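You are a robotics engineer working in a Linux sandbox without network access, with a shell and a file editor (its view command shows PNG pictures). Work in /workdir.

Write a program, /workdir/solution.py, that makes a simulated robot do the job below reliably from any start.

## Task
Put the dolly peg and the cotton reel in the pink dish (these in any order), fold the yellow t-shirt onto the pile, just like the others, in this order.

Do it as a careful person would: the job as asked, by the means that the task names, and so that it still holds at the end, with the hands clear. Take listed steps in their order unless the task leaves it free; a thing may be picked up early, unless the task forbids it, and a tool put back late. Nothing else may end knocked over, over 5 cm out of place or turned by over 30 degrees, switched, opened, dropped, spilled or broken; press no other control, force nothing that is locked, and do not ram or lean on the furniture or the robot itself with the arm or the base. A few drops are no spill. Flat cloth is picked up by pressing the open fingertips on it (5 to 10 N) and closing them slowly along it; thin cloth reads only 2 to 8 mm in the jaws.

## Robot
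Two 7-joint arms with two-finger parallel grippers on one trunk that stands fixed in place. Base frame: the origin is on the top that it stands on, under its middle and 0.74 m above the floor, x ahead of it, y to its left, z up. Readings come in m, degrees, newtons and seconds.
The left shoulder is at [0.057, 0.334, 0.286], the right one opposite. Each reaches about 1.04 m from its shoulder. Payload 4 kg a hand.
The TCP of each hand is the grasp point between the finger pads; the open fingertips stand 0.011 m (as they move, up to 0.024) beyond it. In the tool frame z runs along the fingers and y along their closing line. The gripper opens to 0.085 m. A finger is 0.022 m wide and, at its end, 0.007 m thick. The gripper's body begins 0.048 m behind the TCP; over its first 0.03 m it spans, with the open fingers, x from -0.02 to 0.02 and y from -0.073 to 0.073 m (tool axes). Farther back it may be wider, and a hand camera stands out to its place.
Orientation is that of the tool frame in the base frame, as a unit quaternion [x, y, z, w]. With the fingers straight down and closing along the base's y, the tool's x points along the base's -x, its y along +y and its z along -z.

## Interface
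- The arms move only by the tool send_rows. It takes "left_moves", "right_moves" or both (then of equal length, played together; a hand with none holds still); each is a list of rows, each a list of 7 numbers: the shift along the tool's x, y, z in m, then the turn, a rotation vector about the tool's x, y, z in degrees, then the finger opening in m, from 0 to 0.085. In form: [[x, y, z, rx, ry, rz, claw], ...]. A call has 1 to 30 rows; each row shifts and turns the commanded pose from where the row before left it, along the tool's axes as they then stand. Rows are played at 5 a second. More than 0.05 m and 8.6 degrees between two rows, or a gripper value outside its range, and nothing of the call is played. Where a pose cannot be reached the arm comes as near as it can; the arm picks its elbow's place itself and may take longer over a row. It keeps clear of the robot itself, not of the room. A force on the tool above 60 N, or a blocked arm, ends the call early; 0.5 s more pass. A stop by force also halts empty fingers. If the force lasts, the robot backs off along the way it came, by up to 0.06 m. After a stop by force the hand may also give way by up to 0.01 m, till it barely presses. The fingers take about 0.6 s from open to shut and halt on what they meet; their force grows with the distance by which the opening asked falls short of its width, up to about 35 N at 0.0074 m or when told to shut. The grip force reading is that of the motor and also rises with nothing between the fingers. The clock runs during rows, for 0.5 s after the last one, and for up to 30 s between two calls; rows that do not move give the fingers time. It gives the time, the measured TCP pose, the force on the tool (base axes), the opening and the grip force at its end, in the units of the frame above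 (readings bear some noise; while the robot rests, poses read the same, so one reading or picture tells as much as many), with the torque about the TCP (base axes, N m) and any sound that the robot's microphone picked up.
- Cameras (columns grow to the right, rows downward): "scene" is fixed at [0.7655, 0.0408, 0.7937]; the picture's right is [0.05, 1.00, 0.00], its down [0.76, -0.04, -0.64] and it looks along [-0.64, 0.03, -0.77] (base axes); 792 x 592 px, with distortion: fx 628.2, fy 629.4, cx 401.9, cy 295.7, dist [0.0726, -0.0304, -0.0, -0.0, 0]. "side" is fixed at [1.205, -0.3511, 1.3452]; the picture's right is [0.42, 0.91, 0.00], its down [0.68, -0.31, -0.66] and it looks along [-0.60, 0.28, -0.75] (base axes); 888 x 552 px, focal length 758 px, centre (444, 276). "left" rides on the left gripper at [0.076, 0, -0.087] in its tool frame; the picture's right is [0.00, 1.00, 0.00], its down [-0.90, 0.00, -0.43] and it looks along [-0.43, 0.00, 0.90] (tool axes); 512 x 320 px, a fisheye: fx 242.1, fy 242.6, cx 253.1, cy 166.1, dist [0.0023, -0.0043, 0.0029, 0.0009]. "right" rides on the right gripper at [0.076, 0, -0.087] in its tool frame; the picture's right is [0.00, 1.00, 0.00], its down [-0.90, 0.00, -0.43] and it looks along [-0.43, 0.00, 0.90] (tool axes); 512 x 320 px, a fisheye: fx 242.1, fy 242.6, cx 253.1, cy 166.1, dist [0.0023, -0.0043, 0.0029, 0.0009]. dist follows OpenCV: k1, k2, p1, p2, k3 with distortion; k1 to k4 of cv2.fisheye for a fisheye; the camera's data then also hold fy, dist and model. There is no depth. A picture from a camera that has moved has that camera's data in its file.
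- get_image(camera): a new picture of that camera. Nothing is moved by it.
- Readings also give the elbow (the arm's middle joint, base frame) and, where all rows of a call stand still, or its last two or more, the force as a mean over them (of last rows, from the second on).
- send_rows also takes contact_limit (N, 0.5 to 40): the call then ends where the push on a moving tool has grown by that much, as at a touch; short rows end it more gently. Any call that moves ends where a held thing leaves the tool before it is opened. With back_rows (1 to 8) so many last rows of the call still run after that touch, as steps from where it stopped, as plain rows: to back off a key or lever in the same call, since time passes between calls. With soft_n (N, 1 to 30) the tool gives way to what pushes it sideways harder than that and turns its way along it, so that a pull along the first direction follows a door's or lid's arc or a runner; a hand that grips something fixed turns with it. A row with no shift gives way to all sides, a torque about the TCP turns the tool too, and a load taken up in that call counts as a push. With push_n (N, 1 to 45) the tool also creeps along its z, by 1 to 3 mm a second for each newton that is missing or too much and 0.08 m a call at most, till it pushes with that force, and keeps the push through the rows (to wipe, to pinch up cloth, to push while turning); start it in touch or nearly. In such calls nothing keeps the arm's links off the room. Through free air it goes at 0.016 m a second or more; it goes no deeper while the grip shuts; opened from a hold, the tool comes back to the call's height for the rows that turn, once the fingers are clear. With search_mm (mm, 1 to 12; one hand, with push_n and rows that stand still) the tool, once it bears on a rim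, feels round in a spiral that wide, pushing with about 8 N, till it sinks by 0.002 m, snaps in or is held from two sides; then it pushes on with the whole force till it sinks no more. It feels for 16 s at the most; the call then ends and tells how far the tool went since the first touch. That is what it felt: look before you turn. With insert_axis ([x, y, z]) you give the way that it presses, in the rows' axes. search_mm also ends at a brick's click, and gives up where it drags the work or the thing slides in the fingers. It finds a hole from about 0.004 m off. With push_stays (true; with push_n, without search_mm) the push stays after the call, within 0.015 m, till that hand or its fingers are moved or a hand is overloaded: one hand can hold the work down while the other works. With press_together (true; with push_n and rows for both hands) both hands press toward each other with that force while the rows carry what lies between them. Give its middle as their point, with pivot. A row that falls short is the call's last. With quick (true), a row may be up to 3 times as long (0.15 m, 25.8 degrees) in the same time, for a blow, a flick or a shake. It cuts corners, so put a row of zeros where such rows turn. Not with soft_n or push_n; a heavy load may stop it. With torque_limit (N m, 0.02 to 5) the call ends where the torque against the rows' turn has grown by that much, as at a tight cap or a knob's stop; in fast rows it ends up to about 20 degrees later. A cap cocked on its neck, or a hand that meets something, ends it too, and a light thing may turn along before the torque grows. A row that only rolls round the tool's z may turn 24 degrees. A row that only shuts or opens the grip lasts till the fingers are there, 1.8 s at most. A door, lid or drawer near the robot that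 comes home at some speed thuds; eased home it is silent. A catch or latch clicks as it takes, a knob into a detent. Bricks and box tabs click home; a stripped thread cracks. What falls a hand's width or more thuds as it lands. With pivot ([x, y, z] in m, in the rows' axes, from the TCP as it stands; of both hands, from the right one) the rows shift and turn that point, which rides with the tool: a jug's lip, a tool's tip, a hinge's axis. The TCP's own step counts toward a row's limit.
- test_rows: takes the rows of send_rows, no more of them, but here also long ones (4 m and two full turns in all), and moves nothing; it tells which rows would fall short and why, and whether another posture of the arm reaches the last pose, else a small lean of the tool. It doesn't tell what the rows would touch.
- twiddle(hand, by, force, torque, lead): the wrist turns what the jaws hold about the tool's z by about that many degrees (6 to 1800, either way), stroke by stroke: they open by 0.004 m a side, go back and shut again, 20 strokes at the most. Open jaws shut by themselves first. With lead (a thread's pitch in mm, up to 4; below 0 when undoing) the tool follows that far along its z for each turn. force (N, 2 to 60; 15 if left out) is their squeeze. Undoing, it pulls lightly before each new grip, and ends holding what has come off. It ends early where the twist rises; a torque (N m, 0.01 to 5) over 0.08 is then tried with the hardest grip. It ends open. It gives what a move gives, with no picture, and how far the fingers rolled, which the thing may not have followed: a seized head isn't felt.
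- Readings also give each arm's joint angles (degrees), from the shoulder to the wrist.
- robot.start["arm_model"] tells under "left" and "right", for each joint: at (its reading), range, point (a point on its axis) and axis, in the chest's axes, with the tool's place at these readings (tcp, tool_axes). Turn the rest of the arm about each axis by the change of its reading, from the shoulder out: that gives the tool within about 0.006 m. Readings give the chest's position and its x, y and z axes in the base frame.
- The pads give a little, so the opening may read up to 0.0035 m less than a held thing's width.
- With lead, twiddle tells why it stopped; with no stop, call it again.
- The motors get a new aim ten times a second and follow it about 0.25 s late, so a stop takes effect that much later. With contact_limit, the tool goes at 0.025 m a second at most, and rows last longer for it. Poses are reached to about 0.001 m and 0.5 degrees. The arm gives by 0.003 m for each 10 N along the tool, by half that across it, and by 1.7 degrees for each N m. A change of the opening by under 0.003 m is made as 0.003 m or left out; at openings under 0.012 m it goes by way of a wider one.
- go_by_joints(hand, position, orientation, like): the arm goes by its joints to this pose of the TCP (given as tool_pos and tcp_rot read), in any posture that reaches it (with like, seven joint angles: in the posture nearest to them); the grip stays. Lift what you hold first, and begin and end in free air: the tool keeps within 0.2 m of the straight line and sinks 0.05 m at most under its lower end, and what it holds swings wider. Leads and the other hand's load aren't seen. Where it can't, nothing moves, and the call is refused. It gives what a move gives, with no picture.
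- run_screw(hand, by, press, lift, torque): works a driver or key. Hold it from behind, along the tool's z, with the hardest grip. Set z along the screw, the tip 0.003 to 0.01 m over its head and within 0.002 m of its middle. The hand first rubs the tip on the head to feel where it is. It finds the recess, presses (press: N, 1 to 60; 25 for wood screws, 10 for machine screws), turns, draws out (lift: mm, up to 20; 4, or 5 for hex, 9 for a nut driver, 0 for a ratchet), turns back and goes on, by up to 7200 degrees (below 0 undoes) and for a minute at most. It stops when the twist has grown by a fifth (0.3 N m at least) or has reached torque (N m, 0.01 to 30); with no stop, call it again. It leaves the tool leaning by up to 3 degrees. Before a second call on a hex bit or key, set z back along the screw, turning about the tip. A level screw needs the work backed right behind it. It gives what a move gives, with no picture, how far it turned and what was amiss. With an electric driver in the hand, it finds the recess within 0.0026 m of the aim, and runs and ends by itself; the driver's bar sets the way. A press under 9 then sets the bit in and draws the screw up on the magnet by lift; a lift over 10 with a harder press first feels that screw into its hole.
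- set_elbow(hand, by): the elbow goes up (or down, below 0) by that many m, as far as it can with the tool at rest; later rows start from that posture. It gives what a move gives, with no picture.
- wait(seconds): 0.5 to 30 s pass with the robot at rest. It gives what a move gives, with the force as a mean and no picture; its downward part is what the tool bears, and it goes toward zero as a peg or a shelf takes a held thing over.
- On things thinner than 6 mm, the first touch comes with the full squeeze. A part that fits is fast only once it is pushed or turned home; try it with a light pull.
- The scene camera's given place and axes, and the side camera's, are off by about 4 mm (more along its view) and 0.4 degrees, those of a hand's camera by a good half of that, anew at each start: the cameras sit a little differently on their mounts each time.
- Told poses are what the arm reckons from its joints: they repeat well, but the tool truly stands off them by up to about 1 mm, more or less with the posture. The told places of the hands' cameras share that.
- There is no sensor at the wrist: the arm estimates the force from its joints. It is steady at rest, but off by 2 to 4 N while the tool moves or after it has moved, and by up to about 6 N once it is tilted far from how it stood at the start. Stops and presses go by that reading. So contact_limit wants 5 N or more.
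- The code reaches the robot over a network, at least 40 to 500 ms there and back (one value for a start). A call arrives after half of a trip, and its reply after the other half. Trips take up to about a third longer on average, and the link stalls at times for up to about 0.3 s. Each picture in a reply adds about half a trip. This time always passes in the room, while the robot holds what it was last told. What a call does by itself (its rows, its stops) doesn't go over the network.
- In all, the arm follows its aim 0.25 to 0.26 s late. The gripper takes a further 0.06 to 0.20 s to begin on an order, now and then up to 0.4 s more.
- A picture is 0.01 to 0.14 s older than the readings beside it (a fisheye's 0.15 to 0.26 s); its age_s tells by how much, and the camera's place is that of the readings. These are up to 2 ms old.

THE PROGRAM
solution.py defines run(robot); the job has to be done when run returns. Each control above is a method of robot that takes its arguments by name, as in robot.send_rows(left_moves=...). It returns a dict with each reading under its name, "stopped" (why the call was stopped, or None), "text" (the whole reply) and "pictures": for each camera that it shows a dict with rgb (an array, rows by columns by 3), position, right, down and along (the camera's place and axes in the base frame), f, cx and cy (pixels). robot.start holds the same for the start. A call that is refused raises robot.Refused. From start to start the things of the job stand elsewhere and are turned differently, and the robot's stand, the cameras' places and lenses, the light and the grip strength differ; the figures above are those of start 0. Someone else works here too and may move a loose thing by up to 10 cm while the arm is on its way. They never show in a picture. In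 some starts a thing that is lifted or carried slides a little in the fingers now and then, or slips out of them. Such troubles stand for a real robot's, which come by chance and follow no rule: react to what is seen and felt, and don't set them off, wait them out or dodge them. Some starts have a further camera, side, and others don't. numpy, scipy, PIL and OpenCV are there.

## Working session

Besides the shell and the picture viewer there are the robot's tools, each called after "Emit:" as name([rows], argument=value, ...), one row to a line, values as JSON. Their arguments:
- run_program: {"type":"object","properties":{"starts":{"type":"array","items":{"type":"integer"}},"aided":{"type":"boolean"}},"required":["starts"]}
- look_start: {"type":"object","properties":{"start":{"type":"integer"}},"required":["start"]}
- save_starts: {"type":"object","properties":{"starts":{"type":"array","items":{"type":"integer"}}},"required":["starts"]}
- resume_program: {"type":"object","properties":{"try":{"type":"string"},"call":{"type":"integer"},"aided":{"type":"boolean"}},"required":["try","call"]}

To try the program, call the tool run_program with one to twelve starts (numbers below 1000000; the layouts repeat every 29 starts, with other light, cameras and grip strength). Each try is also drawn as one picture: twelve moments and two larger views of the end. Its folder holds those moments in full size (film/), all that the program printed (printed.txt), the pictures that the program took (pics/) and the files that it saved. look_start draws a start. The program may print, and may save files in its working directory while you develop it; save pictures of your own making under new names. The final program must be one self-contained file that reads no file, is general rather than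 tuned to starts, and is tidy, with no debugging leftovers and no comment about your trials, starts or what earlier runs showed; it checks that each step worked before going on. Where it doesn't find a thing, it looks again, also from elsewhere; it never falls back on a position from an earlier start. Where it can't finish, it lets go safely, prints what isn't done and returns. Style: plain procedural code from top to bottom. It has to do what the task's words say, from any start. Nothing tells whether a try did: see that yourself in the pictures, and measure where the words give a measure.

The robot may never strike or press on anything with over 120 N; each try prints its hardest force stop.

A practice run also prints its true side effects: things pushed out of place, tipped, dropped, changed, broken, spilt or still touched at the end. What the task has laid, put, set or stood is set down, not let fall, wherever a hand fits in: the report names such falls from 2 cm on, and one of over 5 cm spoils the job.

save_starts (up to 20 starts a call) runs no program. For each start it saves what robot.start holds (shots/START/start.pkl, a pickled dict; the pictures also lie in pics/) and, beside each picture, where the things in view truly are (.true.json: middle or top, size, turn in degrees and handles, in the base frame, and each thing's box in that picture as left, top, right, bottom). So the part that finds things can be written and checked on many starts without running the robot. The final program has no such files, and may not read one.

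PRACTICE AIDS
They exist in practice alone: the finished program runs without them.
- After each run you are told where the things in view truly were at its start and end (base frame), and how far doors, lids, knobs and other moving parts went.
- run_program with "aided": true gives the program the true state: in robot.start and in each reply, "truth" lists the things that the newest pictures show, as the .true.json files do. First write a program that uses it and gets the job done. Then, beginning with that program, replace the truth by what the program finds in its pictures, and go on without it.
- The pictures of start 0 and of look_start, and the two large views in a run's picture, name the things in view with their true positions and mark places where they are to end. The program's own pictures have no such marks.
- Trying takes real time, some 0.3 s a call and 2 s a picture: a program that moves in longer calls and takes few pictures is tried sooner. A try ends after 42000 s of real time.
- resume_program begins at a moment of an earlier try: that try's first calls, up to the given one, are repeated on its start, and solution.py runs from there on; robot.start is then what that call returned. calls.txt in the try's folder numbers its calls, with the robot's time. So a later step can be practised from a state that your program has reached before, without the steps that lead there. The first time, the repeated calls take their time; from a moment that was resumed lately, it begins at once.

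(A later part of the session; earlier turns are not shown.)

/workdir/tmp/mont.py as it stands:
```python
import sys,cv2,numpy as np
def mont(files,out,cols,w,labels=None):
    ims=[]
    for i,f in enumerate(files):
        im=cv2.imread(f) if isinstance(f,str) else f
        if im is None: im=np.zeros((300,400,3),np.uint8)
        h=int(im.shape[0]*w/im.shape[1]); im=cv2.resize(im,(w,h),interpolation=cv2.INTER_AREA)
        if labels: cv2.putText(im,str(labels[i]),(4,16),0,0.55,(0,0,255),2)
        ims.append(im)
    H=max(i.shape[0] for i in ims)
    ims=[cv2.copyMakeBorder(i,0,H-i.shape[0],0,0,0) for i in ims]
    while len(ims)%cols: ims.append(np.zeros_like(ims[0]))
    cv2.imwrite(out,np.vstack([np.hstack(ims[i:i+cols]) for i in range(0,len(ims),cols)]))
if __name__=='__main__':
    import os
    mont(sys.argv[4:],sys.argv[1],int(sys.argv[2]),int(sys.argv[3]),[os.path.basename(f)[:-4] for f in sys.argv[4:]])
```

```bash
cd /workdir; cat sol/4_cloth.py
```

```text
# ---------------------------------------------------------------- handling cloth

PINCH = 0.04  # opening with which the fingertips are pressed on the cloth


def settle(choices):
    """For each hand the least strained of its poses, given the other's; and their cost."""
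    poses = {hand: easiest(hand, choices[hand], raised(rest_pose(OTHER[hand]), 9))[0] for hand in choices}
    costs = {}
    for hand in [*choices] * 2:
        poses[hand], costs[hand] = easiest(hand, choices[hand], poses.get(OTHER[hand]))
    return poses, sum(costs.values())


def plan_pair(spots, headings, routes, orders):
    """Cost and poses for both hands to pinch two spots, and their ways from there.

    Of the headings the first is preferred. A route lists places, each with the hand's turn by then.
    """
    starts = []
    for hands in orders:
        for rank, given in enumerate(headings):
            options = []
            for hand, spot in zip(hands, spots):
                outward = bearing(spot[:2] - SHOULDER[hand][:2])
                first = outward + wrap(given - outward, np.pi)
                options.append([first, first - np.pi * np.sign(first - outward)])
            for pair in [(a, b) for a in options[0] for b in options[1]]:
                takes, cost = settle({hand: np.array([[*spot, heading, *(pitch * unit(heading))] for pitch in PITCHES])
                                      for hand, spot, heading in zip(hands, spots, pair)})
                rolls = sum((takes[hand][3] - now[hand][3]) ** 2 for hand in hands)
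                ways = {hand: np.array(route) + [0, 0, 0, takes[hand][3]] for hand, route in zip(hands, routes)}
                starts.append((cost + 0.02 * rolls + 1.5 * rank, takes, ways))
    best = (np.inf,)
    for cost, takes, ways in sorted(starts, key=lambda entry: entry[0]):
        if cost < best[0]:
            tracks = plan({hand: [(target, None) for target in way] for hand, way in ways.items()}, takes)
            cost += max(sum(strain(hand, tracks[hand][k, :6], tracks[OTHER[hand]][k, :6])[0] for hand in HANDS)
                        for k in range(len(tracks["left"])))
            cost += 0.3 * sum((tracks[hand][-1, 4:6] ** 2).sum() for hand in HANDS)
            best = min(best, (cost, takes, ways), key=lambda entry: entry[0])
    log('pair %.2f' % best[0], *[f'{h} {best[1][h]} -> {best[2][h][-1]}' for h in best[1]])
    return best


def out_of_way(hand, points):
    """A pose for a free hand, near its rest pose but well to the side of some points."""
    poses = np.array([rest_pose(hand) + [x, SIDE[hand] * y, 0, SIDE[hand] * y, 0, 0]
                      for x in (0, 0.08, 0.16) for y in np.arange(0, 0.5, 0.04)])
    gaps = poses[:, None, :2] - np.array(points)
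    gaps = np.hypot(0.5 * gaps[..., 0], np.maximum(SIDE[hand] * gaps[..., 1], 0)).min(axis=1)
    wish = 20 * np.maximum(0.38 - gaps, 0) ** 2 + 0.3 * np.linalg.norm(poses - rest_pose(hand), axis=1)
    return easiest(hand, poses, raised(rest_pose(OTHER[hand]), 9), wish)[0]


def backed(pose, height):
    """A pose drawn back along its fingers to a height."""
    axis = rotation(pose).apply([0, 0, 1])[0]
    return np.r_[pose[:3] + axis * (height - pose[2]) / axis[2], pose[3:]]


def holding(hands):
    return all(width_in(hand) > 0.001 for hand in hands)


def pinch(robot, poses, opening=PINCH):
    """Press the open fingertips on the cloth and shut them; true if every hand has some."""
    move(robot, {hand: [(backed(pose, pose[2] + 0.085), opening),
                        (backed(pose, pose[2] + 0.011 * np.linalg.norm(pose[4:])), opening)] for hand, pose in poses.items()})
    set_grip(robot, {hand: opening * np.array([1, 0.75, 0.5, 0]) for hand in poses}, push_n=8)
    return holding(poses)


def let_go(robot, hands):
    """Open the fingers where they are and draw them back."""
    set_grip(robot, {hand: [0.03] for hand in hands})
    clear = {hand: backed(now[hand], now[hand][2] + 0.04) for hand in hands}
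    move(robot, {hand: [(pose, None), (raised(pose, 0.07), None)] for hand, pose in clear.items()})


def carry(robot, ways, pace=0.045):
    """Take held cloth along ways of bare targets; true if it is still held at their ends."""
    held = [hand for hand in ways if holding([hand])]
    move(robot, {hand: [(target, None) for target in way] for hand, way in ways.items()}, pace)
    return not now["reply"]["stopped"] and holding(held)


def put_down(robot):
    """After a mishap, trail whatever is still held onto the table and let go of it."""
    held = [hand for hand in HANDS if holding([hand])]
    x, y = now["work"]
    if any(now[hand][2] > 0.1 for hand in held):
        ys = {hand: np.clip(now[hand][1], y - 0.2, y + 0.2) for hand in held}
        carry(robot, {hand: [at_height(now[hand][:3], 0.56), [x + 0.17, ys[hand], 0.56], [x + 0.17, ys[hand], 0.42],
                             [x - 0.09, ys[hand], 0.03]] for hand in held})
    low = [hand for hand in HANDS if hand in held or now[hand][2] < 0.1]
    if low:
        let_go(robot, low)


# ---------------------------------------------------------------- seeing the shirt

# Half the flat shirt, across from its middle and down from its shoulders.
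HALF = np.array([(0, 0.018), (0.05, 0), (0.146, 0.022), (0.255, 0.076), (0.215, 0.166), (0.15, 0.14), (0.15, 0.42)])
PACKET_SIZE = (0.176, 0.217)
FOLD = 0.087  # the side folds lie this far from the middle
ONE_SIDE_FOLDED = np.r_[[(-0.05, 0)], HALF, [(0.1, 0.42), (-FOLD, 0.42), (-FOLD, 0.008)]]


def cloth_in(pictures, centre, height=0.005):
    """The view from above around a centre, pieced from pictures, and the shirt's mask in it."""
    view = from_above(pictures[0], centre, 0.44, height, 0.002)
    for picture in pictures[1:]:
        more, missing = from_above(picture, centre, 0.44, height, 0.002), ~view["seen"]
        for key in ("rgb", "hsv", "known", "seen"):
            view[key][missing] = more[key][missing]
    parts = blobs(view, grown(view, grown(view, coloured(view, "yellow"), -0.004), 0.004), 0.004)
    mask = np.zeros(view["known"].shape, np.uint8)
    for part in parts:
        cv2.drawContours(mask, [rim_of(part)], 0, 1, -1)
    return view, mask > 0


def rim_of(mask):
    return max(cv2.findContours(mask.astype(np.uint8), cv2.RETR_EXTERNAL, cv2.CHAIN_APPROX_NONE)[0], key=len)


def look_over(robot, centre, height, level=0.005):
    """The view from above and the shirt's mask, from as many places as it takes to show all of it."""
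    pictures, aim = [], np.array(centre)
    for _ in range(3):
        hand = nearest_hand(aim)
        aside = out_of_way(OTHER[hand], [aim])
        ways = {hand: [(look_pose(hand, aim, height, aside)[0], 0.0)], OTHER[hand]: [(aside, 0.0)]}
        move(robot, ways)
        if any(wound_up(name) for name in HANDS):
            rest(robot, HANDS)
            for name in filter(wound_up, HANDS):
                stand_up(robot, name)
            move(robot, ways)
        pictures.append(take_picture(robot, hand))
        view, mask = cloth_in(pictures, centre, level)
        cut = grown(view, mask, 0.008) & ~view["seen"]
        if cut.sum() < 15:
            break
        aim = (aim + view["xy"][cut].mean(axis=0)) / 2
    return view, mask


def corner_of(view, mask, direction, inset):
    """A spot just inside the mask's farthest point in a direction, and the corner's direction."""
    points = view["xy"][mask]
    tip = points[np.argmax(points @ direction)]
    outward = bearing(tip - points[np.linalg.norm(points - tip, axis=1) < 0.045].mean(axis=0))
    return tip - inset * unit(outward), outward


def farthest_corner(view, mask, start):
    points = view["xy"][mask] - start
    return corner_of(view, mask, unit(bearing(points[np.argmax(np.linalg.norm(points, axis=1))])), 0.017)


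def notch_of(view, mask):
    """A spot just inside the deepest notch of a heap, where its layers part."""
    outline = rim_of(mask)
    hull = cv2.convexHull(outline)
    column, row = max(outline[:, 0], key=lambda point: cv2.pointPolygonTest(hull, point.astype(float), True))
    outward = bearing(view["xy"][row, column] - view["xy"][mask].mean(axis=0))
    return view["xy"][row, column] - V["notch"] * unit(outward), outward


def find_side(view, mask):
    """Frame of the shirt, which of its sides lies spread out (1 or -1), and how well that fits."""
    coarse = {key: value if key == "cell" else value[::2, ::2] for key, value in view.items()}
    coarse["cell"] *= 2
    fits = []
    for sign in (1, -1):
        outline = np.insert(ONE_SIDE_FOLDED, 7, (0.15, 0.3), axis=0) * [sign, 1]
        frame, _ = match(coarse, mask[::2, ::2], outline, np.radians(np.arange(0, 360, 6)), 8)
        frame, fit = match(view, mask, outline, frame[1] + np.radians(np.arange(-4, 4.1, 1)), 8)
        fits.append((frame, sign, fit))
    return max(fits, key=lambda entry: entry[2])


def side_spots(view, mask, frame, sign):
    """Where to pinch the sleeve and the hem corner of a side, or None."""
    spots = []
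    mask = mask & (view["xy"][..., 0] < now["table"][1][0] - 0.006)
    for corner, direction, reach in ((HALF[3], (0.94, -0.34), 0.09), (HALF[6], (0.6, 0.8), 0.15)):
        close = mask & (np.linalg.norm(view["xy"] - place(frame, corner * [sign, 1]), axis=-1) < reach)
        if not close.any():
            return None
        spots.append(corner_of(view, close, place((0, frame[1]), np.array(direction) * [sign, 1]), 0.018)[0])
    return np.array(spots)


def folded_edge(view, mask, frame, sign):
    """How far from the shirt's middle its folded side runs, at the shoulders and at the hem."""
    across, along = (local(frame, view["xy"][mask]) * [-sign, 1]).T
    marks = np.arange(0.04, 0.39, 0.02)
    return np.polyval(np.polyfit(marks, [across[np.abs(along - mark) < 0.005].max(initial=0) for mark in marks], 1), [0, 0.42])


def face_up(view, mask):
    """Whether the print on the shirt's chest shows."""
    return (coloured(view, "blue") & grown(view, mask, 0.01)).sum() * view["cell"] ** 2 > 0.0003


# ---------------------------------------------------------------- spreading the shirt

def choose_work_place():
    """Keep where the shirt's middle will lie, and the hands for its collar end and its hem."""
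    low, high = now["table"]
    side = np.sign(now["pile"][0][1] - (low[1] + high[1]) / 2)
    edge = (side * place(now["pile"], rectangle(PILE_SIZE))[:, 1]).min()
    now["work"] = np.array([min(high[0] - 0.225, 0.27), side * min(0.02, edge - 0.255)])
    now["hands"] = HANDS if now["work"][1] > -0.2 else HANDS[::-1]


def hang_and_lay(ends):
    """Routes that hang the shirt up in front of the table and draw it inward, to two places."""
    front = now["table"][1][0]
    out = min(front + 0.1, now["room"][1][0] - 0.07)
    low = 0.5 if out < front + 0.05 else 0.3
    routes = []
    for x, y in ends:
        drop = x - ends[:, 0].min()
        routes.append([[front - 0.12, y, 0.56 - drop], [out, y, 0.56 - drop], [out, y, low - drop],
                       [0.4 * out + 0.6 * ends[:, 0].min() + 0.7 * drop, y, 0.2 - 0.7 * drop], [x, y, 0.02]])
    return routes


def draw_out(robot, spot, outward, height):
    """Hang the shirt from a spot, trail it over the table, take its far corner too and lay it between the hands."""
    (first, second), (x, y) = now["hands"], now["work"]
    side = SIDE[first]
    start, end = np.array([[x + 0.06, y - side * 0.19], [x + 0.06, y + side * 0.24]])
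    aside = out_of_way(second, [spot, start])
    pose, _ = easiest(first, level_poses([*spot, height], outward + np.radians([-30, -15, 0, 15, 30])), aside)
    move(robot, {first: [(at_height(now[first], max(now[first][2], 0.2)), None)], second: [(aside, None)]})
    if not pinch(robot, {first: pose}):
        return
    middle = 0.6 * spot + 0.4 * start
    if not carry(robot, {first: [[*spot, 0.15], [*middle, 0.42], [*start, 0.56], [*start, 0.44], [*end, 0.05]]}):
        return
    view, mask = cloth_in([look_at(robot, second, start + [0, side * 0.06], 0.36)], now["work"], 0.01)
    show(robot, 'trail', view, mask)
    if not mask.any():
        return
    spot, outward = farthest_corner(view, mask, now[first][:2])
    pose, _ = easiest(second, level_poses([*spot, 0.008], outward + np.radians([-20, 0, 20])))
    if pinch(robot, {second: pose}):
        span = min(np.linalg.norm(now[first][:3] - now[second][:3]) - 0.02, 0.46)
        routes = hang_and_lay(np.array([[x - 0.09, y + SIDE[hand] * span / 2] for hand in HANDS]))
        carry(robot, {hand: [at_height(now[hand][:3], 0.1), *route] for hand, route in zip(HANDS, routes)})


def fold_over(frame, sign, grips):
    """Routes that lay a side of the shirt over its middle, for fingertips at two places on it."""
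    return [[[*place(frame, [sign * (FOLD + 0.005), along]), 0.9 * (across - FOLD) + 0.008],
             [*place(frame, [sign * (2 * FOLD - across), along]), 0.018]] for across, along in grips]


def lay_flat(robot, frame, sign, spots):
    """Hang the shirt by a sleeve and the hem corner below it, lay it flat and fold that side in.

    False if the hands can't take it that way round.
    """
    near, (x, y) = SIDE[now["hands"][0]], now["work"]
    sleeve = np.clip(local(frame, spots[0]) * [sign, 1], (0.19, 0.05), (0.24, 0.1))
    apart = np.linalg.norm(spots[0] - spots[1]) + V["extra"]
    hem = (0.137, min(sleeve[1] + np.sqrt(max(apart ** 2 - (sleeve[0] - 0.137) ** 2, 0)), 0.407 + V["extra"]))
    grips = np.array([sleeve, hem]) - np.c_[V["gather"], (0, 0)]
    goal = (np.array([x, y + near * 0.21]), -near * np.pi / 2)
    turn = wrap(goal[1] - frame[1])
    routes = [[[*spot, 0.1, 0]] + [[*point, turn] for point in lay + fold] for spot, lay, fold in
              zip(spots, hang_and_lay(place(goal, grips * [near, 1])), fold_over(goal, near, grips))]
    for k in (1, 2, 3): routes[1][k][2] -= V["tilt"]
    cost, takes, ways = plan_pair(np.c_[spots, [0.008] * 2], [frame[1]], routes, [now["hands"]])
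    log('grips', grips.ravel(), 'goal', goal)
    if cost > 8 or abs(turn) > 2.0:
        return False
    if pinch(robot, takes) and carry(robot, {hand: way[:4] for hand, way in ways.items()}):
        show(robot, 'hang')
        if carry(robot, {hand: way[4:-2] for hand, way in ways.items()}):
            show(robot, 'laid')
            carry(robot, {hand: way[-2:] for hand, way in ways.items()}, 0.03)
    return True


# ---------------------------------------------------------------- folding

def fold_far_side(robot, frame, sign, spots, edge):
    """Draw the shirt outward by its open side and fold that in, abreast of the other fold."""
    ends = place(frame, [[sign * (FOLD - edge[0]), 0], [sign * (FOLD - edge[1]), 0.42]])
    frame = (ends[0], bearing(ends[1] - ends[0]))
    grips = local(frame, spots) * [sign, 1] - np.c_[V["gather2"], (0, 0)]
    goal = (frame[0] + [V["shift"], 0], frame[1])
    routes = [[[*point, 0] for point in ([*spot, 0.018], [*place(goal, grip * [sign, 1]), 0.018], *fold)]
              for spot, grip, fold in zip(spots, grips, fold_over(goal, sign, grips))]
    _, takes, ways = plan_pair(np.c_[spots, [0.008] * 2], [frame[1]], routes, [now["hands"]])
    now["shirt"] = goal
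    return pinch(robot, takes) and carry(robot, ways, 0.035)


def measure(view, mask, like):
    """Frame at the middle of a folded shirt, turned about like another, its size and how square it is."""
    points = view["xy"][mask]
    angle = like[1] + wrap(box_of(points)[0][1] - like[1], np.pi / 2)
    low, high = np.percentile(local((0, angle), points), [0.5, 99.5], axis=0)
    return (place((0, angle), (low + high) / 2), angle), high - low, len(points) * view["cell"] ** 2 / np.prod(high - low)


def fold_in_half(robot):
    """Lay the hem end of the strip on its collar end."""
    view, mask = look_over(robot, place(now["shirt"], [0, 0.21]), 0.5, 0.008)
    if not mask.any():
        return False
    box, size, fill = measure(view, mask, (0, now["shirt"][1] + np.pi * V["hemover"]))
    show(robot, 'strip %.3f %.3f %.2f' % (*size, fill), view, mask, place(box, rectangle(size)))
    inside = local(box, view["xy"][mask])
    end = inside[inside[:, 1] < 0.05 - size[1] / 2]
    sides = np.percentile(end[:, 0], [1, 99]) + [V["hemin"], -V["hemin"]]
    spots = np.array([[across, end[np.abs(end[:, 0] - across) < 0.012, 1].min(initial=0.05 - size[1] / 2) + 0.014]
                      for across in sides])
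    routes = []
    for spot in spots:
        goal = np.array([spot[0] - sides.mean(), size[1] / 2 - V["short"]])
        routes.append([[*place(box, spot + share * (goal - spot)), height, 0]
                       for share, height in ((0.03, 0.025), (0.25, 0.115), (0.5, 0.155), (0.75, 0.115), (1, 0.028))])
    _, takes, ways = plan_pair(np.c_[place(box, spots), [0.012] * 2], box[1] + np.array([np.pi / 2, 0]), routes,
                               [HANDS, HANDS[::-1]])
    now["shirt"] = (place(box, [0, size[1] / 4]), box[1])
    return pinch(robot, takes) and carry(robot, ways, 0.035)


def plan_transfer(box, size):
    """Hand and poses to lift the folded shirt by its fold and to draw it onto the pile, collar up."""
    pile, grip = now["pile"], V["deep"] - size[1] / 2
    length, last = size[1] + V["longer"], PACKET_SIZE[1] / 2 - V["endin"]
    top = PILE_TOP + length + 0.03
    begin, over = place(box, [0, grip + 0.07]), place(pile, [0, last - length - 0.015])
    lay = [(over, top), (over, top - 0.04)] + [
        (place(pile, [0, last - length * (1 - np.sin(angle))]), PILE_TOP + V["endz"] + (length - 0.02) * np.cos(angle))
        for angle in np.radians([20, 45, 68, 90])]
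    choices = []
    for hand in HANDS:
        idle = out_of_way(OTHER[hand], [box[0], pile[0]])
        for take in level_poses([*place(box, [0, grip]), 0.03], [box[1] + np.pi / 2], np.radians([-30, -15, 0, 15, 30])):
            pitch, least = take[4:] @ unit(take[3]), wrap(pile[1] + np.pi * (1 - V["hemover"]) - box[1])
            for turn in (least, least - 2 * np.pi * np.sign(least)):
                steps = [(take[:2], 0.05, 0)] + [(begin + share * (over - begin), top, share * turn)
                                                 for share in np.arange(0, 1, 0.125)] + [(*step, turn) for step in lay]
                poses, costs = zip(*[easiest(hand, [
                    [*point, height, take[3] + by, *(pitch * unit(take[3] + by) + sway * unit(take[3] + by + np.pi / 2))]
                    for sway in np.radians(np.arange(-40, 41, 5))], idle) for point, height, by in steps])
                choices.append((easiest(hand, [take], idle)[1] + max(costs) + 0.05 * abs(turn), hand, take, poses, idle))
    log('transfer %.2f' % min(c[0] for c in choices))
    return min(choices, key=lambda choice: choice[0])[1:]


def put_on_pile(robot):
    view, mask = look_over(robot, now["shirt"][0], 0.42, 0.02)
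    if not mask.any():
        return False
    box, size, fill = measure(view, mask, now["shirt"])
    show(robot, 'packet %.3f %.3f %.2f' % (*size, fill), view, mask, place(box, rectangle(size)))
    hand, take, poses, idle = plan_transfer(box, size)
    move(robot, {hand: [(at_height(now[hand], max(now[hand][2], 0.2)), None)], OTHER[hand]: [(idle, None)]})
    if not (pinch(robot, {hand: take}, V["open"]) and carry(robot, {hand: poses[:-5]}, 0.04)):
        return False
    show(robot, 'over')
    return carry(robot, {hand: poses[-5:]}, 0.025)


def fold_sides(robot):
    """Spread the shirt face down, as often as it takes, and fold both its sides in."""
    centre = None
    for _ in range(V["rounds"]):
        if centre is None:
            heap = find(robot, "shirt")
            if heap is None:
                return False
            view, mask = cloth_in([now["latest"]], heap[0], 0.025)
        else:
            view, mask = look_over(robot, centre, 0.52)
        if not mask.any():
            centre = None
            continue
        centre, middle = now["work"] + [0.06, 0], view["xy"][mask].mean(axis=0)
        frame, sign, fit = find_side(view, mask)
        whole = overlap(view, mask, place(frame, ONE_SIDE_FOLDED * [sign, 1]))
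        spots = side_spots(view, mask, frame, sign) if fit + whole > V["fit"] else None
        edge = folded_edge(view, mask, frame, sign)
        show(robot, 'look %.2f %.2f %d %.3f %.3f' % (fit, whole, face_up(view, mask), *edge), view, mask, place(frame, ONE_SIDE_FOLDED * [sign, 1]), spots)
        if spots is None:
            spot, outward = farthest_corner(view, mask, middle)
            if np.linalg.norm(spot - middle) < 0.13:
                draw_out(robot, *notch_of(view, mask), 0.018)
            else:
                draw_out(robot, spot, outward, 0.012)
        elif whole > V["whole"] and not face_up(view, mask) and (np.abs(edge - FOLD) < V["edge"]).all():
            if fold_far_side(robot, frame, sign, spots, edge):
                put_down(robot)
                return True
        elif not lay_flat(robot, frame, sign, spots):
            draw_out(robot, spots[0], bearing(spots[0] - middle), 0.008)
        put_down(robot)
    return False
```

```bash
cd /workdir; cat sol/9_run.py; cat sol/dev.py; cat sol/variants.py; cat sol/build.sh
```

```text
def begin(robot):
    now.clear()
    now.update(grip={hand: 0.085 for hand in HANDS}, gain={}, pictures=[],
               table=(np.array([-0.16, -0.4]), np.array([0.5, 0.4])),
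               room=(np.array([-0.2, -0.44]), np.array([0.6, 0.44])))
    note(robot.start)


def run(robot):
    begin(robot)
    survey(robot)
    log('table', now['table'], now['room'])
    now['pile'] = find_pile(robot)
    log('pile', now['pile'][0], np.degrees(now['pile'][1]))
    heap = find(robot, 'shirt')
    view = from_above(now['latest'], heap[0], 0.2, 0.025, 0.01)
    obstacles = view['xy'][coloured(view, 'yellow', 'teal')]
    for name in ('reel', 'peg'):
        ok = put_in_dish(robot, name)
        print(name, ok, end=' ')
    choose_work_place()
    zone = ((now['work'] + [0.03, 0], np.pi / 2), (0.6, 0.5))
    print('room', make_room(robot, zone, obstacles) and make_room(robot, zone, obstacles), np.round(now['dish'][0], 2), end=' ')
    shirt(robot)


def shirt(robot, steps=(fold_sides, fold_in_half, put_on_pile)):
    for step in steps:
        ok = step(robot)
        log('STEP', step.__name__, ok)
        if step is not fold_sides: put_down(robot)
        if not ok:
            print('failed', step.__name__)
            show(robot, 'failed')
            return
    view, mask = look_over(robot, now['pile'][0], 0.42, 0.06)
    box, size, fill = measure(view, mask, now['pile'])
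    show(robot, 'end %.3f %.3f %.2f' % (*size, fill), view, mask, place(now['pile'], rectangle(PACKET_SIZE)))
    log('END', local(now['pile'], box[0]), np.degrees(box[1] - now['pile'][1]))


import time as _time, json as _json, traceback as _tb
np.set_printoptions(precision=3, suppress=True, linewidth=220)
_T0 = _time.time()
def log(*a):
    with open('log.txt', 'a') as f: print(*a, file=f)
def _truth(r):
    t = r.get('truth')
    return t if isinstance(t, list) else (t or {}).get('things', [])
class Spy:
    def __init__(s, robot): s.r = robot; s.start = robot.start; s.Refused = robot.Refused; s.n = 0; s.truth = {t['name']: t for t in _truth(robot.start)}
    def __getattr__(s, name):
        def call(**kw):
            import inspect
            who = '/'.join(f.function for f in inspect.stack(0)[1:5] if f.function not in ('move', 'set_grip', '<listcomp>', 'run', '_run'))
            s.n += 1
            if _time.time() - _T0 > V.get('limit', 7000): raise TimeoutError
            try: r = getattr(s.r, name)(**kw)
            except s.Refused as e: log(s.n, name, who, 'REFUSED', e); raise
            for t in _truth(r): s.truth[t['name']] = t
            if V.get('dz') and 'left_tool_pos' in r:
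                r = dict(r)
                for h in HANDS: r[h + '_tool_pos'] = [round(a - b, 4) for a, b in zip(r[h + '_tool_pos'], (0, 0, V['dz']))]
            opts = {k: (len(v) if k.endswith('moves') else v) for k, v in kw.items() if k not in ('position', 'orientation', 'like')}
            line = f"{s.n} t={r.get('time', 0):.1f} real={_time.time() - _T0:.0f} {who} {opts}"
            if name == 'get_image':
                with open('state_%03d.json' % s.n, 'w') as f: _json.dump({'poses': {h: now[h].tolist() for h in HANDS}, 'open': {h: width_in(h) for h in HANDS}, 'gain': {h: g.tolist() for h, g in now['gain'].items()}, 'table': np.array(now['table']).tolist(), 'truth': _truth(r), 'who': who}, f)
            elif 'left_tool_pos' in r:
                for h in HANDS:
                    if h + '_moves' in kw or kw.get('hand') == h:
                        line += f"\n      {h[0]} {r[h + '_tool_pos']} F{r[h + '_force']} o{r[h + '_opening']} g{r[h + '_finger_force']} q{[round(q) for q in r[h + '_joint angles']]}"
                if r['stopped']: line += '\n      STOP ' + str(r['stopped'])
                for l in r['text'].split('\n'):
                    if l and not l.startswith(('time', 'left_', 'right_', 'chest', 'truth')) and 'joints allow' not in l: line += '\n      # ' + l[:300]
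            log(line)
            return r
        return call
_run = run
def run(robot):
    global SPY
    SPY = Spy(robot)
    try: _run(SPY)
    except Exception:
        log(_tb.format_exc()); print(_tb.format_exc()[-300:])
import os as _os
START = int(_os.getcwd().split('start')[-1])
V = dict(notch=0.02, extra=0.0, gather=(0.032, 0.02), gather2=(0.02, 0.016), tilt=0.0, shift=0.07, hemover=1, hemin=0.024, short=0.06, deep=0.018, longer=-0.01, endin=0.012, endz=0.02, open=0.05, rounds=7, fit=1.1, whole=0.83, edge=(0.02, 0.03))
exec(open('/workdir/sol/variants.py').read())
_shown = [0]
def show(robot, tag, view=None, mask=None, outline=None, spots=None):
    _shown[0] += 1; name = 'v%02d_%s' % (_shown[0], tag.split()[0])
    if view is not None:
        im = view['rgb'][..., ::-1].copy(); im[~view['known']] //= 2
        im[cv2.Canny(mask.astype('u1') * 255, 1, 2) > 0] = (255, 0, 0)
        if outline is not None: cv2.polylines(im, [((outline - view['xy'][0, 0]) / view['cell'])[:, ::-1].astype('i4')], True, (0, 0, 255), 1)
        for p in ([] if spots is None else spots): cv2.circle(im, tuple(int(v) for v in ((p - view['xy'][0, 0]) / view['cell'])[::-1]), 4, (255, 0, 255), -1)
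        cv2.putText(im, tag, (4, im.shape[0] - 8), 0, .55, (0, 0, 255), 2); cv2.imwrite(name + '_top.png', im)
    if view is None or V.get('all', 1):
        spot = np.r_[now['pile'][0] if tag[:3] in ('end', 'ove') else now['work'] + [0.08, 0], 0.1]; best = None
        for cam in ('scene', 'side'):
            c = robot.start['pictures'].get(cam)
            if c:
                d = spot - c['position']; z = d @ c['along']; h, w = c['rgb'].shape[:2]
                room = min((w / 2 - abs(d @ c['right']) / z * c['f']), (h / 2 - abs(d @ c['down']) / z * c['f'])) * z / c['f']
                score = min(room, .33) - .02 * z
                if best is None or score > best[0]: best = (score, cam)
        p = robot.get_image(camera=best[1])['pictures'][best[1]]; cv2.imwrite(name + '_cam.png', p['rgb'][..., ::-1])
    t = SPY.truth.get('yellow t-shirt', {})
    log('SHOW', tag, {k: t.get(k) for k in ('centre', 'own_corners', 'neck', 'lies_open', 'top_z')})

_plan = plan
def plan(ways, start=None):
    if start: return _plan(ways, start)
    tr = _plan(ways); n = len(next(iter(tr.values())))
    for h in tr:
        c = [strain(h, tr[h][k, :6], tr[OTHER[h]][k, :6] if OTHER[h] in tr else None)[0] for k in range(n)]
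        if max(c) > 0.8: log('   STRAIN', h, np.round(max(c), 2), int(np.argmax(c)), '/', n, tr[h][np.argmax(c), :6])
    return tr

V.update(limit=8800, edge=(0.032, 0.035), whole=0.8)
V.update({0: dict(), 1: dict(extra=0.015, hemover=0), 2: dict(deep=0.03, open=0.07), 3: dict(extra=0.015), 5: dict(deep=0.03, open=0.07), 6: dict(extra=0.015, deep=0.03, open=0.07),
          7: dict(hemover=0), 9: dict(extra=0.015), 10: dict(hemover=0), 12: dict(deep=0.03, open=0.07), 13: dict(extra=0.015, deep=0.03, open=0.07), 22: dict()}.get(START % 29, {}))
cd /workdir/sol; cat [1-9]_*.py > /workdir/tmp/clean.py; cat /workdir/tmp/clean.py dev.py > /workdir/solution.py; python -c "import ast;ast.parse(open('/workdir/solution.py').read())"
```

```bash
cd /workdir; cat tmp/fs2.py; echo ------; cat tmp/feas2.py; echo ------; cat tmp/piles.py; echo -----; cat tmp/ld.py; ls sim; cat sim/two.sh; cat sim/go4.py; cat sim/go2.py
```

```text
from ld import *
import pickle
globals().update({k:G[k] for k in 'place local match overlap ONE_SIDE_FOLDED side_spots rim_of HALF painted grown wrap face_up folded_edge'.split()})
def fside(view,mask,sign,angle,span=78):
    coarse={k:v if k=='cell' else v[::2,::2] for k,v in view.items()};coarse['cell']*=2
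    o=np.insert(ONE_SIDE_FOLDED,7,(.15,.3),axis=0)*[sign,1]
    f,_=match(coarse,mask[::2,::2],o,angle+np.radians(np.arange(-span,span+1,6)),8)
    return match(view,mask,o,f[1]+np.radians(np.arange(-4,4.1,1)),8)
R=[]
for b in sys.argv[1].split(','):
  for d in pickle.load(open(f'data{b}.pkl','rb')):
    if 'look_over/fold_sides' not in d['who'] and 'find_s' not in d['who'] and b!='011': continue
    if 'look_over' not in d['who']: continue
    n=int(d['run'].split('start')[1]);near=-1 if n in(2,4,8) else 1;now['table']=d['table'];v,m=d['view'],d['mask']
    f,fit=fside(v,m,-near,-near*np.pi/2);sp=side_spots(v,m,f,-near);C=np.array(d['truth']['own_corners'])[:,:2]
    whole=overlap(v,m,place(f,ONE_SIDE_FOLDED*[-near,1]));err=9;ap=0
    if sp is not None:
        err=min(max(np.linalg.norm(sp[0]-C[t]),np.linalg.norm(sp[1]-C[h])) for h,t in((0,3),(1,2)));ap=np.linalg.norm(sp[0]-sp[1])
    pit=painted(v,place(f,np.array([(.16,.155),(.21,.178),(.16,.3)])*[-near,1]));pit=1-(pit&m).sum()/pit.sum()
    sl=painted(v,place(f,np.array([(.15,.03),(.245,.08),(.21,.155),(.15,.13)])*[-near,1]))&v['known'];sl=(sl&m).sum()/max(sl.sum(),1)
    L=local(f,sp)*[-near,1] if sp is not None else np.zeros((2,2))
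    print(d['run'],d['n'],'OK ' if err<.045 else '-- ','err %.3f fit %.2f whole %.2f apart %.3f pit %.2f sleeve %.2f ang %4.0f area %.3f up %d'%(err,fit,whole,ap,pit,sl,np.degrees(wrap(f[1]+near*np.pi/2)),m.sum()*4e-6,face_up(v,m)),L.ravel())
    im=v['rgb'][...,::-1].copy();im[~v['known']]//=2;px=lambda p:((p-v['xy'][0,0])/v['cell'])[...,::-1].astype('i4')
    cv2.polylines(im,[px(place(f,ONE_SIDE_FOLDED*[-near,1]))],True,(0,0,255),1)
    for k,c in enumerate(C): cv2.putText(im,'hHTt'[k],tuple(px(c)-[5,-5]),0,.6,(255,0,0),2)
    for p in ([] if sp is None else sp): cv2.circle(im,tuple(px(p)),4,(255,0,255),-1)
    im=im[40:-60,50:-50].copy();cv2.putText(im,f"{d['run'][-7:]} {d['n']} {fit:.2f} {'OK' if err<.045 else ''}",(3,16),0,.6,(0,0,255),2);R.append(im)
from mont import mont
mont(R,'a.png',9,220)
------
from feas import *
now['table'],now['room']=table(2)
for x in (.27,.33):
  for y in (0,-.1,-.15,-.2,-.25,-.3,-.35,-.45,-.5,-.55,-.6):
    o=[]
    for ln in (1,-1):
        P={'left':[x-ln*.065,y,.01],'right':[x+ln*.065,y,.01]}
        o.append(best(P,0,(0,),True)+' / '+best(P,0,(-75,-60,-45,-30,-15,0,15,30,45,60,75,90),True))
    print(x,y,'Lnear',o[0],'  Lfar',o[1])
------
PILES={0:(.269,.537,-1.5),1:(.16,.601,-15),2:(.297,.005,31.5),3:(.143,.541,-31.5),4:(.238,-.032,16.5),5:(.303,.518,-15),6:(.263,.54,6),7:(.321,.403,-6),8:(.21,.071,-16.5),9:(.272,.403,18),10:(.218,-.049,178.5),11:(.233,.042,195),12:(.267,.606,4.5),13:(.311,.273,-15),22:(.322,.61,-7.5),26:(.243,.52,21),
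14:(.2,.54,-18),15:(.23,.11,22),16:(.24,-.02,13),17:(.2,.55,10),20:(.29,.47,12),23:(.2,.54,-33),24:(.23,.48,2),27:(.28,.6,-27)}
def table(n):
    import numpy as np
    lo={1:-.4,2:-.945,3:-.495,4:-.945,7:-.546,8:-.85,9:-.546,10:-.546,13:-.642,26:-.498,15:-.85,16:-.945,25:-.945}.get(n,-.446)
    f=.442 if n in(3,26) else .622 if n in(10,11) else .49
    T=(np.array([f-.71,lo]),np.array([f,lo+1.39]));return T,(T[0]-.02,T[1]+[.02 if f>.6 else .25,.03])
-----
import json,glob,cv2,numpy as np,os,sys
G={};exec(compile(open('/workdir/tmp/clean.py').read(),'/workdir/tmp/clean.py','exec'),G);now=G['now']
G['log']=lambda *a:None;G['show']=lambda *a,**k:None
src=open('/workdir/sol/dev.py').read();exec([l for l in src.split('\n') if l.startswith('V = ')][0],G)
np.set_printoptions(precision=3,suppress=True,linewidth=200)
def states(d):
    """(call number, state, picture-loader) for the hand pictures of a run"""
    out=[]
    pics=sorted(glob.glob(d+'/pics/*.png'))
    for f in sorted(glob.glob(d+'/state_*.json')):
        out.append((int(f[-8:-5]),json.load(open(f))))
    return out,pics
cloth.py
go.py
go2.py
go3.py
go4.py
heap0.npy
jit.py
many.sh
mock.py
t1.py
t2.py
two.sh
cd /workdir/sim; prog=$1; shift
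for n in "$@"; do timeout 560 python $prog $n > ../tmp/m$n.txt 2>&1 & done; wait
for n in "$@"; do echo "== $n"; uniq ../tmp/m$n.txt | cut -c1-200 | tail -6; grep -E "^SHOW|^STEP|^pair|STRAIN|^grips|^transfer|^END|Error|line " ../tmp/mock/x_start$n/log.txt | sed -e "s/{'centre.*//" | cut -c1-200; done
import sys,os
from mock import *
from mont import mont
n=int(sys.argv[1])
d=f'/workdir/tmp/mock/x_start{n}';os.makedirs(d,exist_ok=True);os.chdir(d);os.system('rm -f *')
G={};exec(compile(open('/workdir/solution.py').read(),'/workdir/solution.py','exec'),G);now=G['now']
G['V'].update(eval(os.environ.get('V','{}')))
C=float(os.environ.get('C',.024))
m=Mock(n,c=C,mut=float(os.environ.get('MU',.6)));t=time.time()
for k in('dolly peg','cotton reel','pink dish'): m.L.pop(k,None)
def roll(s,z,at,r):
    "fold the part s>at over, about radius r (for z=0)"
    a=np.clip((s-at)/r,0,np.pi);rest=np.maximum(s-at-np.pi*r,0);R=r-z
    return np.where(s>at,at+R*np.sin(a)-rest,s),np.where(s>at,r-R*np.cos(a),z)
def _run(robot):
    G['begin'](robot);now['table']=(np.array(m.L['table'][::2]),np.array(m.L['table'][1::2]));now['room']=(now['table'][0]-.02,now['table'][1]+[.25,.03])
    P=m.L['folded teal t-shirt'];now['pile']=(np.array(P['centre'][:2]),np.radians(P['yaw']-90));G['choose_work_place']()
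    for h in HANDS: G['stand_up'](robot,h)
    sg=G['SIDE'][now['hands'][0]];x,y=now['work'];U=m.cl.U
    u,v=U[:,0].copy(),U[:,1].copy();z=0*u
    u,z=roll(u,z,.083,.004);u,z=roll(-u,z,.08,.0075);v,z=roll(v,z,.195,.019)
    fr=(np.array([x+.04,y+sg*.21]),-sg*np.pi/2);m.cl.X[:,:2]=G['place'](fr,np.c_[u,v]);m.cl.X[:,2]=z+.002;m.cl.V[:]=0;m.cl.advance(300)
    now['shirt']=(G['place'](fr,[0,.11]),fr[1]+np.pi)
    side=[];run=m.run
    def spy(T,goal):
        run(T,goal)
        if any(m.g.values()) and T<.3:
            a=now['pile'][1];side.append(np.vstack([draw(m.cl,260,np.r_[now['pile'][0],.14],(np.sin(a),-np.cos(a),.15),600),draw(m.cl,260,np.r_[now['pile'][0],.14],(np.cos(a),np.sin(a),.3),600)]))
    m.run=spy
    try: G['shirt'](robot,(G['put_on_pile'],))
    except Exception as e: print('EXC',e)
    a=now['pile'][1];side.append(np.vstack([draw(m.cl,260,np.r_[now['pile'][0],.14],(np.sin(a),-np.cos(a),.15),600),draw(m.cl,260,np.r_[now['pile'][0],.05],(0.01,0,1),600)]))
    mont(side[-28::3],'side.png',5,260) if 0 else cv2.imwrite('side.png',np.hstack(side[:-1][-18::3]+side[-1:]))
G['_run']=_run;G['run'](m);print('sim %.0f real %.0f calls %d'%(m.t,time.time()-t,m.calls))
if m.film: mont(m.film[-48:],'film.png',4,400)
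import sys,os
from mock import *
from mont import mont
n=int(sys.argv[1])
d=f'/workdir/tmp/mock/x_start{n}';os.makedirs(d,exist_ok=True);os.chdir(d);os.system('rm -f *')
G={};exec(compile(open('/workdir/solution.py').read(),'/workdir/solution.py','exec'),G);now=G['now']
m=Mock(n,c=float(os.environ.get('C',.024)));t=time.time()
for k in('dolly peg','cotton reel','pink dish'): m.L.pop(k,None)
def _run(robot):
    G['begin'](robot);G['survey'](robot);p=G['find_pile'](robot);now['pile']=(p[0],np.pi*(n%29 in(10,11))+G['wrap'](p[1],np.pi));G['choose_work_place']()
    sg=G['SIDE'][now['hands'][0]];x,y=now['work'];m.flat(np.array([x,y+sg*.21]),-sg*90,int(os.environ.get('UP',1)));U=m.cl.U
    X=m.cl.X;k=X[:,0]<x-.09;X[k,0]=2*(x-.09)-X[k,0];X[k,2]=.012;m.cl.advance(300)
    now['pictures']=[G['take_picture'](robot,h) for h in HANDS]
    G['shirt'](robot)
G['_run']=_run;G['run'](m);print('sim %.0f real %.0f calls %d'%(m.t,time.time()-t,m.calls))
if m.film: mont(m.film[-48:],'film.png',8,250)
```

```bash
cd /workdir; ls; ls tries 2>/dev/null | tail -20; cat sim/go.py; wc -l sim/*
```

```text
pics
runs
shots
sim
sol
solution.py
start0
tmp
import sys,os
from mock import *
from mont import mont
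n=int(sys.argv[1]);seed=int(sys.argv[2]) if len(sys.argv)>2 else 0
d=f'/workdir/tmp/mock/x_start{n}';os.makedirs(d,exist_ok=True);os.chdir(d);os.system('rm -f *')
G={};exec(compile(open('/workdir/solution.py').read(),'/workdir/solution.py','exec'),G)
m=Mock(n,seed=seed);t=time.time();G['run'](m);print('sim %.0f real %.0f calls %d'%(m.t,time.time()-t,m.calls))
if m.film: mont(m.film[-48:],'film.png',8,250)
  109 sim/cloth.py
    8 sim/go.py
   16 sim/go2.py
    7 sim/go3.py
   35 sim/go4.py
   31 sim/heap0.npy
   97 sim/jit.py
    2 sim/many.sh
  160 sim/mock.py
   13 sim/t1.py
   31 sim/t2.py
    3 sim/two.sh
  512 total
```

```bash
cd /workdir; ls runs | tail -30; for d in runs/012*; do echo $d $(ls $d | grep -E '^v[0-9]+_.*top' | sed -e 's/_top.png//' | tr '\n' ' '); done; cat tmp/grid.py; cat tmp/feas.py
```

```text
010_start13
010_start2
010_start22
010_start29
010_start3
010_start31
011_start0
011_start1
011_start10
011_start12
011_start13
011_start2
011_start22
011_start3
011_start5
011_start6
011_start7
011_start9
012_start0
012_start1
012_start10
012_start12
012_start13
012_start2
012_start22
012_start3
012_start5
012_start6
012_start7
012_start9
runs/012_start0 v01_look v02_trail v03_look v04_trail v05_look v08_look v09_strip v10_packet
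runs/012_start1 v01_look v02_trail v03_look v04_trail v05_look v08_look v09_look v12_look v15_look
runs/012_start10 v01_look v02_trail v03_look v04_trail v05_look v08_look v11_look v14_look
runs/012_start12 v01_look v02_trail v03_look v06_look v07_trail v08_look v09_trail v10_look v11_look v12_trail
runs/012_start13 v01_look v02_trail v03_look v06_look v07_trail v08_look v11_look v12_look v13_trail
runs/012_start2 v01_look v02_trail v03_look v04_trail v05_look v08_look v11_look v14_look v15_strip
runs/012_start22 v01_look v02_trail v03_look v06_look v07_trail v08_look v11_look
runs/012_start3 v01_look v02_trail v03_look v06_look v07_trail v08_look v11_look
runs/012_start5 v01_look v02_trail v03_look v04_trail v05_look v08_look v11_look v14_look
runs/012_start6 v01_look v02_trail v03_look v06_look v09_look v12_look
runs/012_start7 v01_look v02_trail v03_look v04_trail v05_look v08_look v09_strip
runs/012_start9 v01_look v02_trail v03_look v06_look v09_look v12_look
import sys,glob,cv2,numpy as np
# grid.py batch out width starts tags
b,out,w=sys.argv[1],sys.argv[2],int(sys.argv[3]);starts=sys.argv[4].split(',');tags=sys.argv[5].split(',')
rows=[]
for s in starts:
    row=[]
    for t in tags:
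        t,_,k=t.partition(':')
        f=sorted(glob.glob(f'/workdir/runs/{b}_start{s}/v*_{t}.png'));im=np.full((w,w,3),60,'u1')
        if f and int(k or 0)<len(f):
            a=cv2.imread(f[int(k or 0)])
            if 'top' in t: m=int(a.shape[0]*.1);lab=a[-30:,:250].copy();a=a[m:-m,m:-m].copy();a[-30:,:250]=lab
            sc=w/max(a.shape[:2]);a=cv2.resize(a,None,fx=sc,fy=sc,interpolation=cv2.INTER_AREA)[:w,:w];im[:a.shape[0],:a.shape[1]]=a
        cv2.putText(im,s,(3,14),0,.5,(255,0,255),2);row.append(im)
    rows.append(np.hstack(row))
cv2.imwrite(out,np.vstack(rows))
from ld import *
from piles import *
globals().update({k:G[k] for k in 'place unit strain HANDS OTHER bearing wrap SHOULDER'.split()})
st=np.radians(np.arange(-66,67,6));LE=np.stack(np.meshgrid(st,st),-1).reshape(-1,2);LE=LE[np.linalg.norm(LE,axis=1)<1.2]
def cands(h,p,hd,offs,level):
    o=[];out=bearing(p[:2]-SHOULDER[h][:2])
    for f in offs:
        a=out+wrap(hd+np.radians(f)-out,np.pi)
        for b in (a,a-np.pi*np.sign(a-out)):
            L=np.radians(np.arange(-60,61,4))[:,None]*unit(b) if level else LE
            o.append(np.c_[np.tile([*p,b],(len(L),1)),L,np.full(len(L),f)])
    return np.vstack(o)
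def best(P,hd,offs=(0,),level=False):
    C={h:cands(h,np.array(P[h]),hd,offs,level) for h in HANDS};res=[]
    ex={h:.3*(C[h][:,4:6]**2).sum(1)+(C[h][:,6]/60)**2 for h in HANDS}
    for first in HANDS:
        c=strain(first,C[first][:,:6],np.r_[.4,0,9,0,0,0])+ex[first];I=np.argsort(c)
        for i in I[[0,3,10,25]]:
            k={first:i};s={}
            for h in [OTHER[first],first]*2:
                c=strain(h,C[h][:,:6],C[OTHER[h]][k[OTHER[h]],:6]);k[h]=np.argmin(c+ex[h]);s[h]=c[k[h]]
            res.append((sum(s[h]+ex[h][k[h]] for h in HANDS),max(s.values()),{h:C[h][k[h]] for h in HANDS}))
    t,m,k=min(res,key=lambda e:e[0]);return '%.2f '%m+' '.join('%s(%4.0f|%3.0f %3.0f)'%(h[0],k[h][6],*np.degrees(k[h][4:6])) for h in HANDS)
if __name__=='__main__':
  for n,(x,y,a) in sorted(PILES.items()):
    now['table'],now['room']=table(n);pile=(np.array([x,y]),np.radians(a));o=[]
    for v,z in((.13,.25),(-.085,.065)):
        p=place(pile,[[-.065,v],[.065,v]]);p=p[np.argsort(-p[:,1])]
        o.append(best({'left':[*p[0],z],'right':[*p[1],z]},pile[1]+np.pi/2,(-30,0,30)))
    print(n,(x,y,a),' || '.join(o))
```

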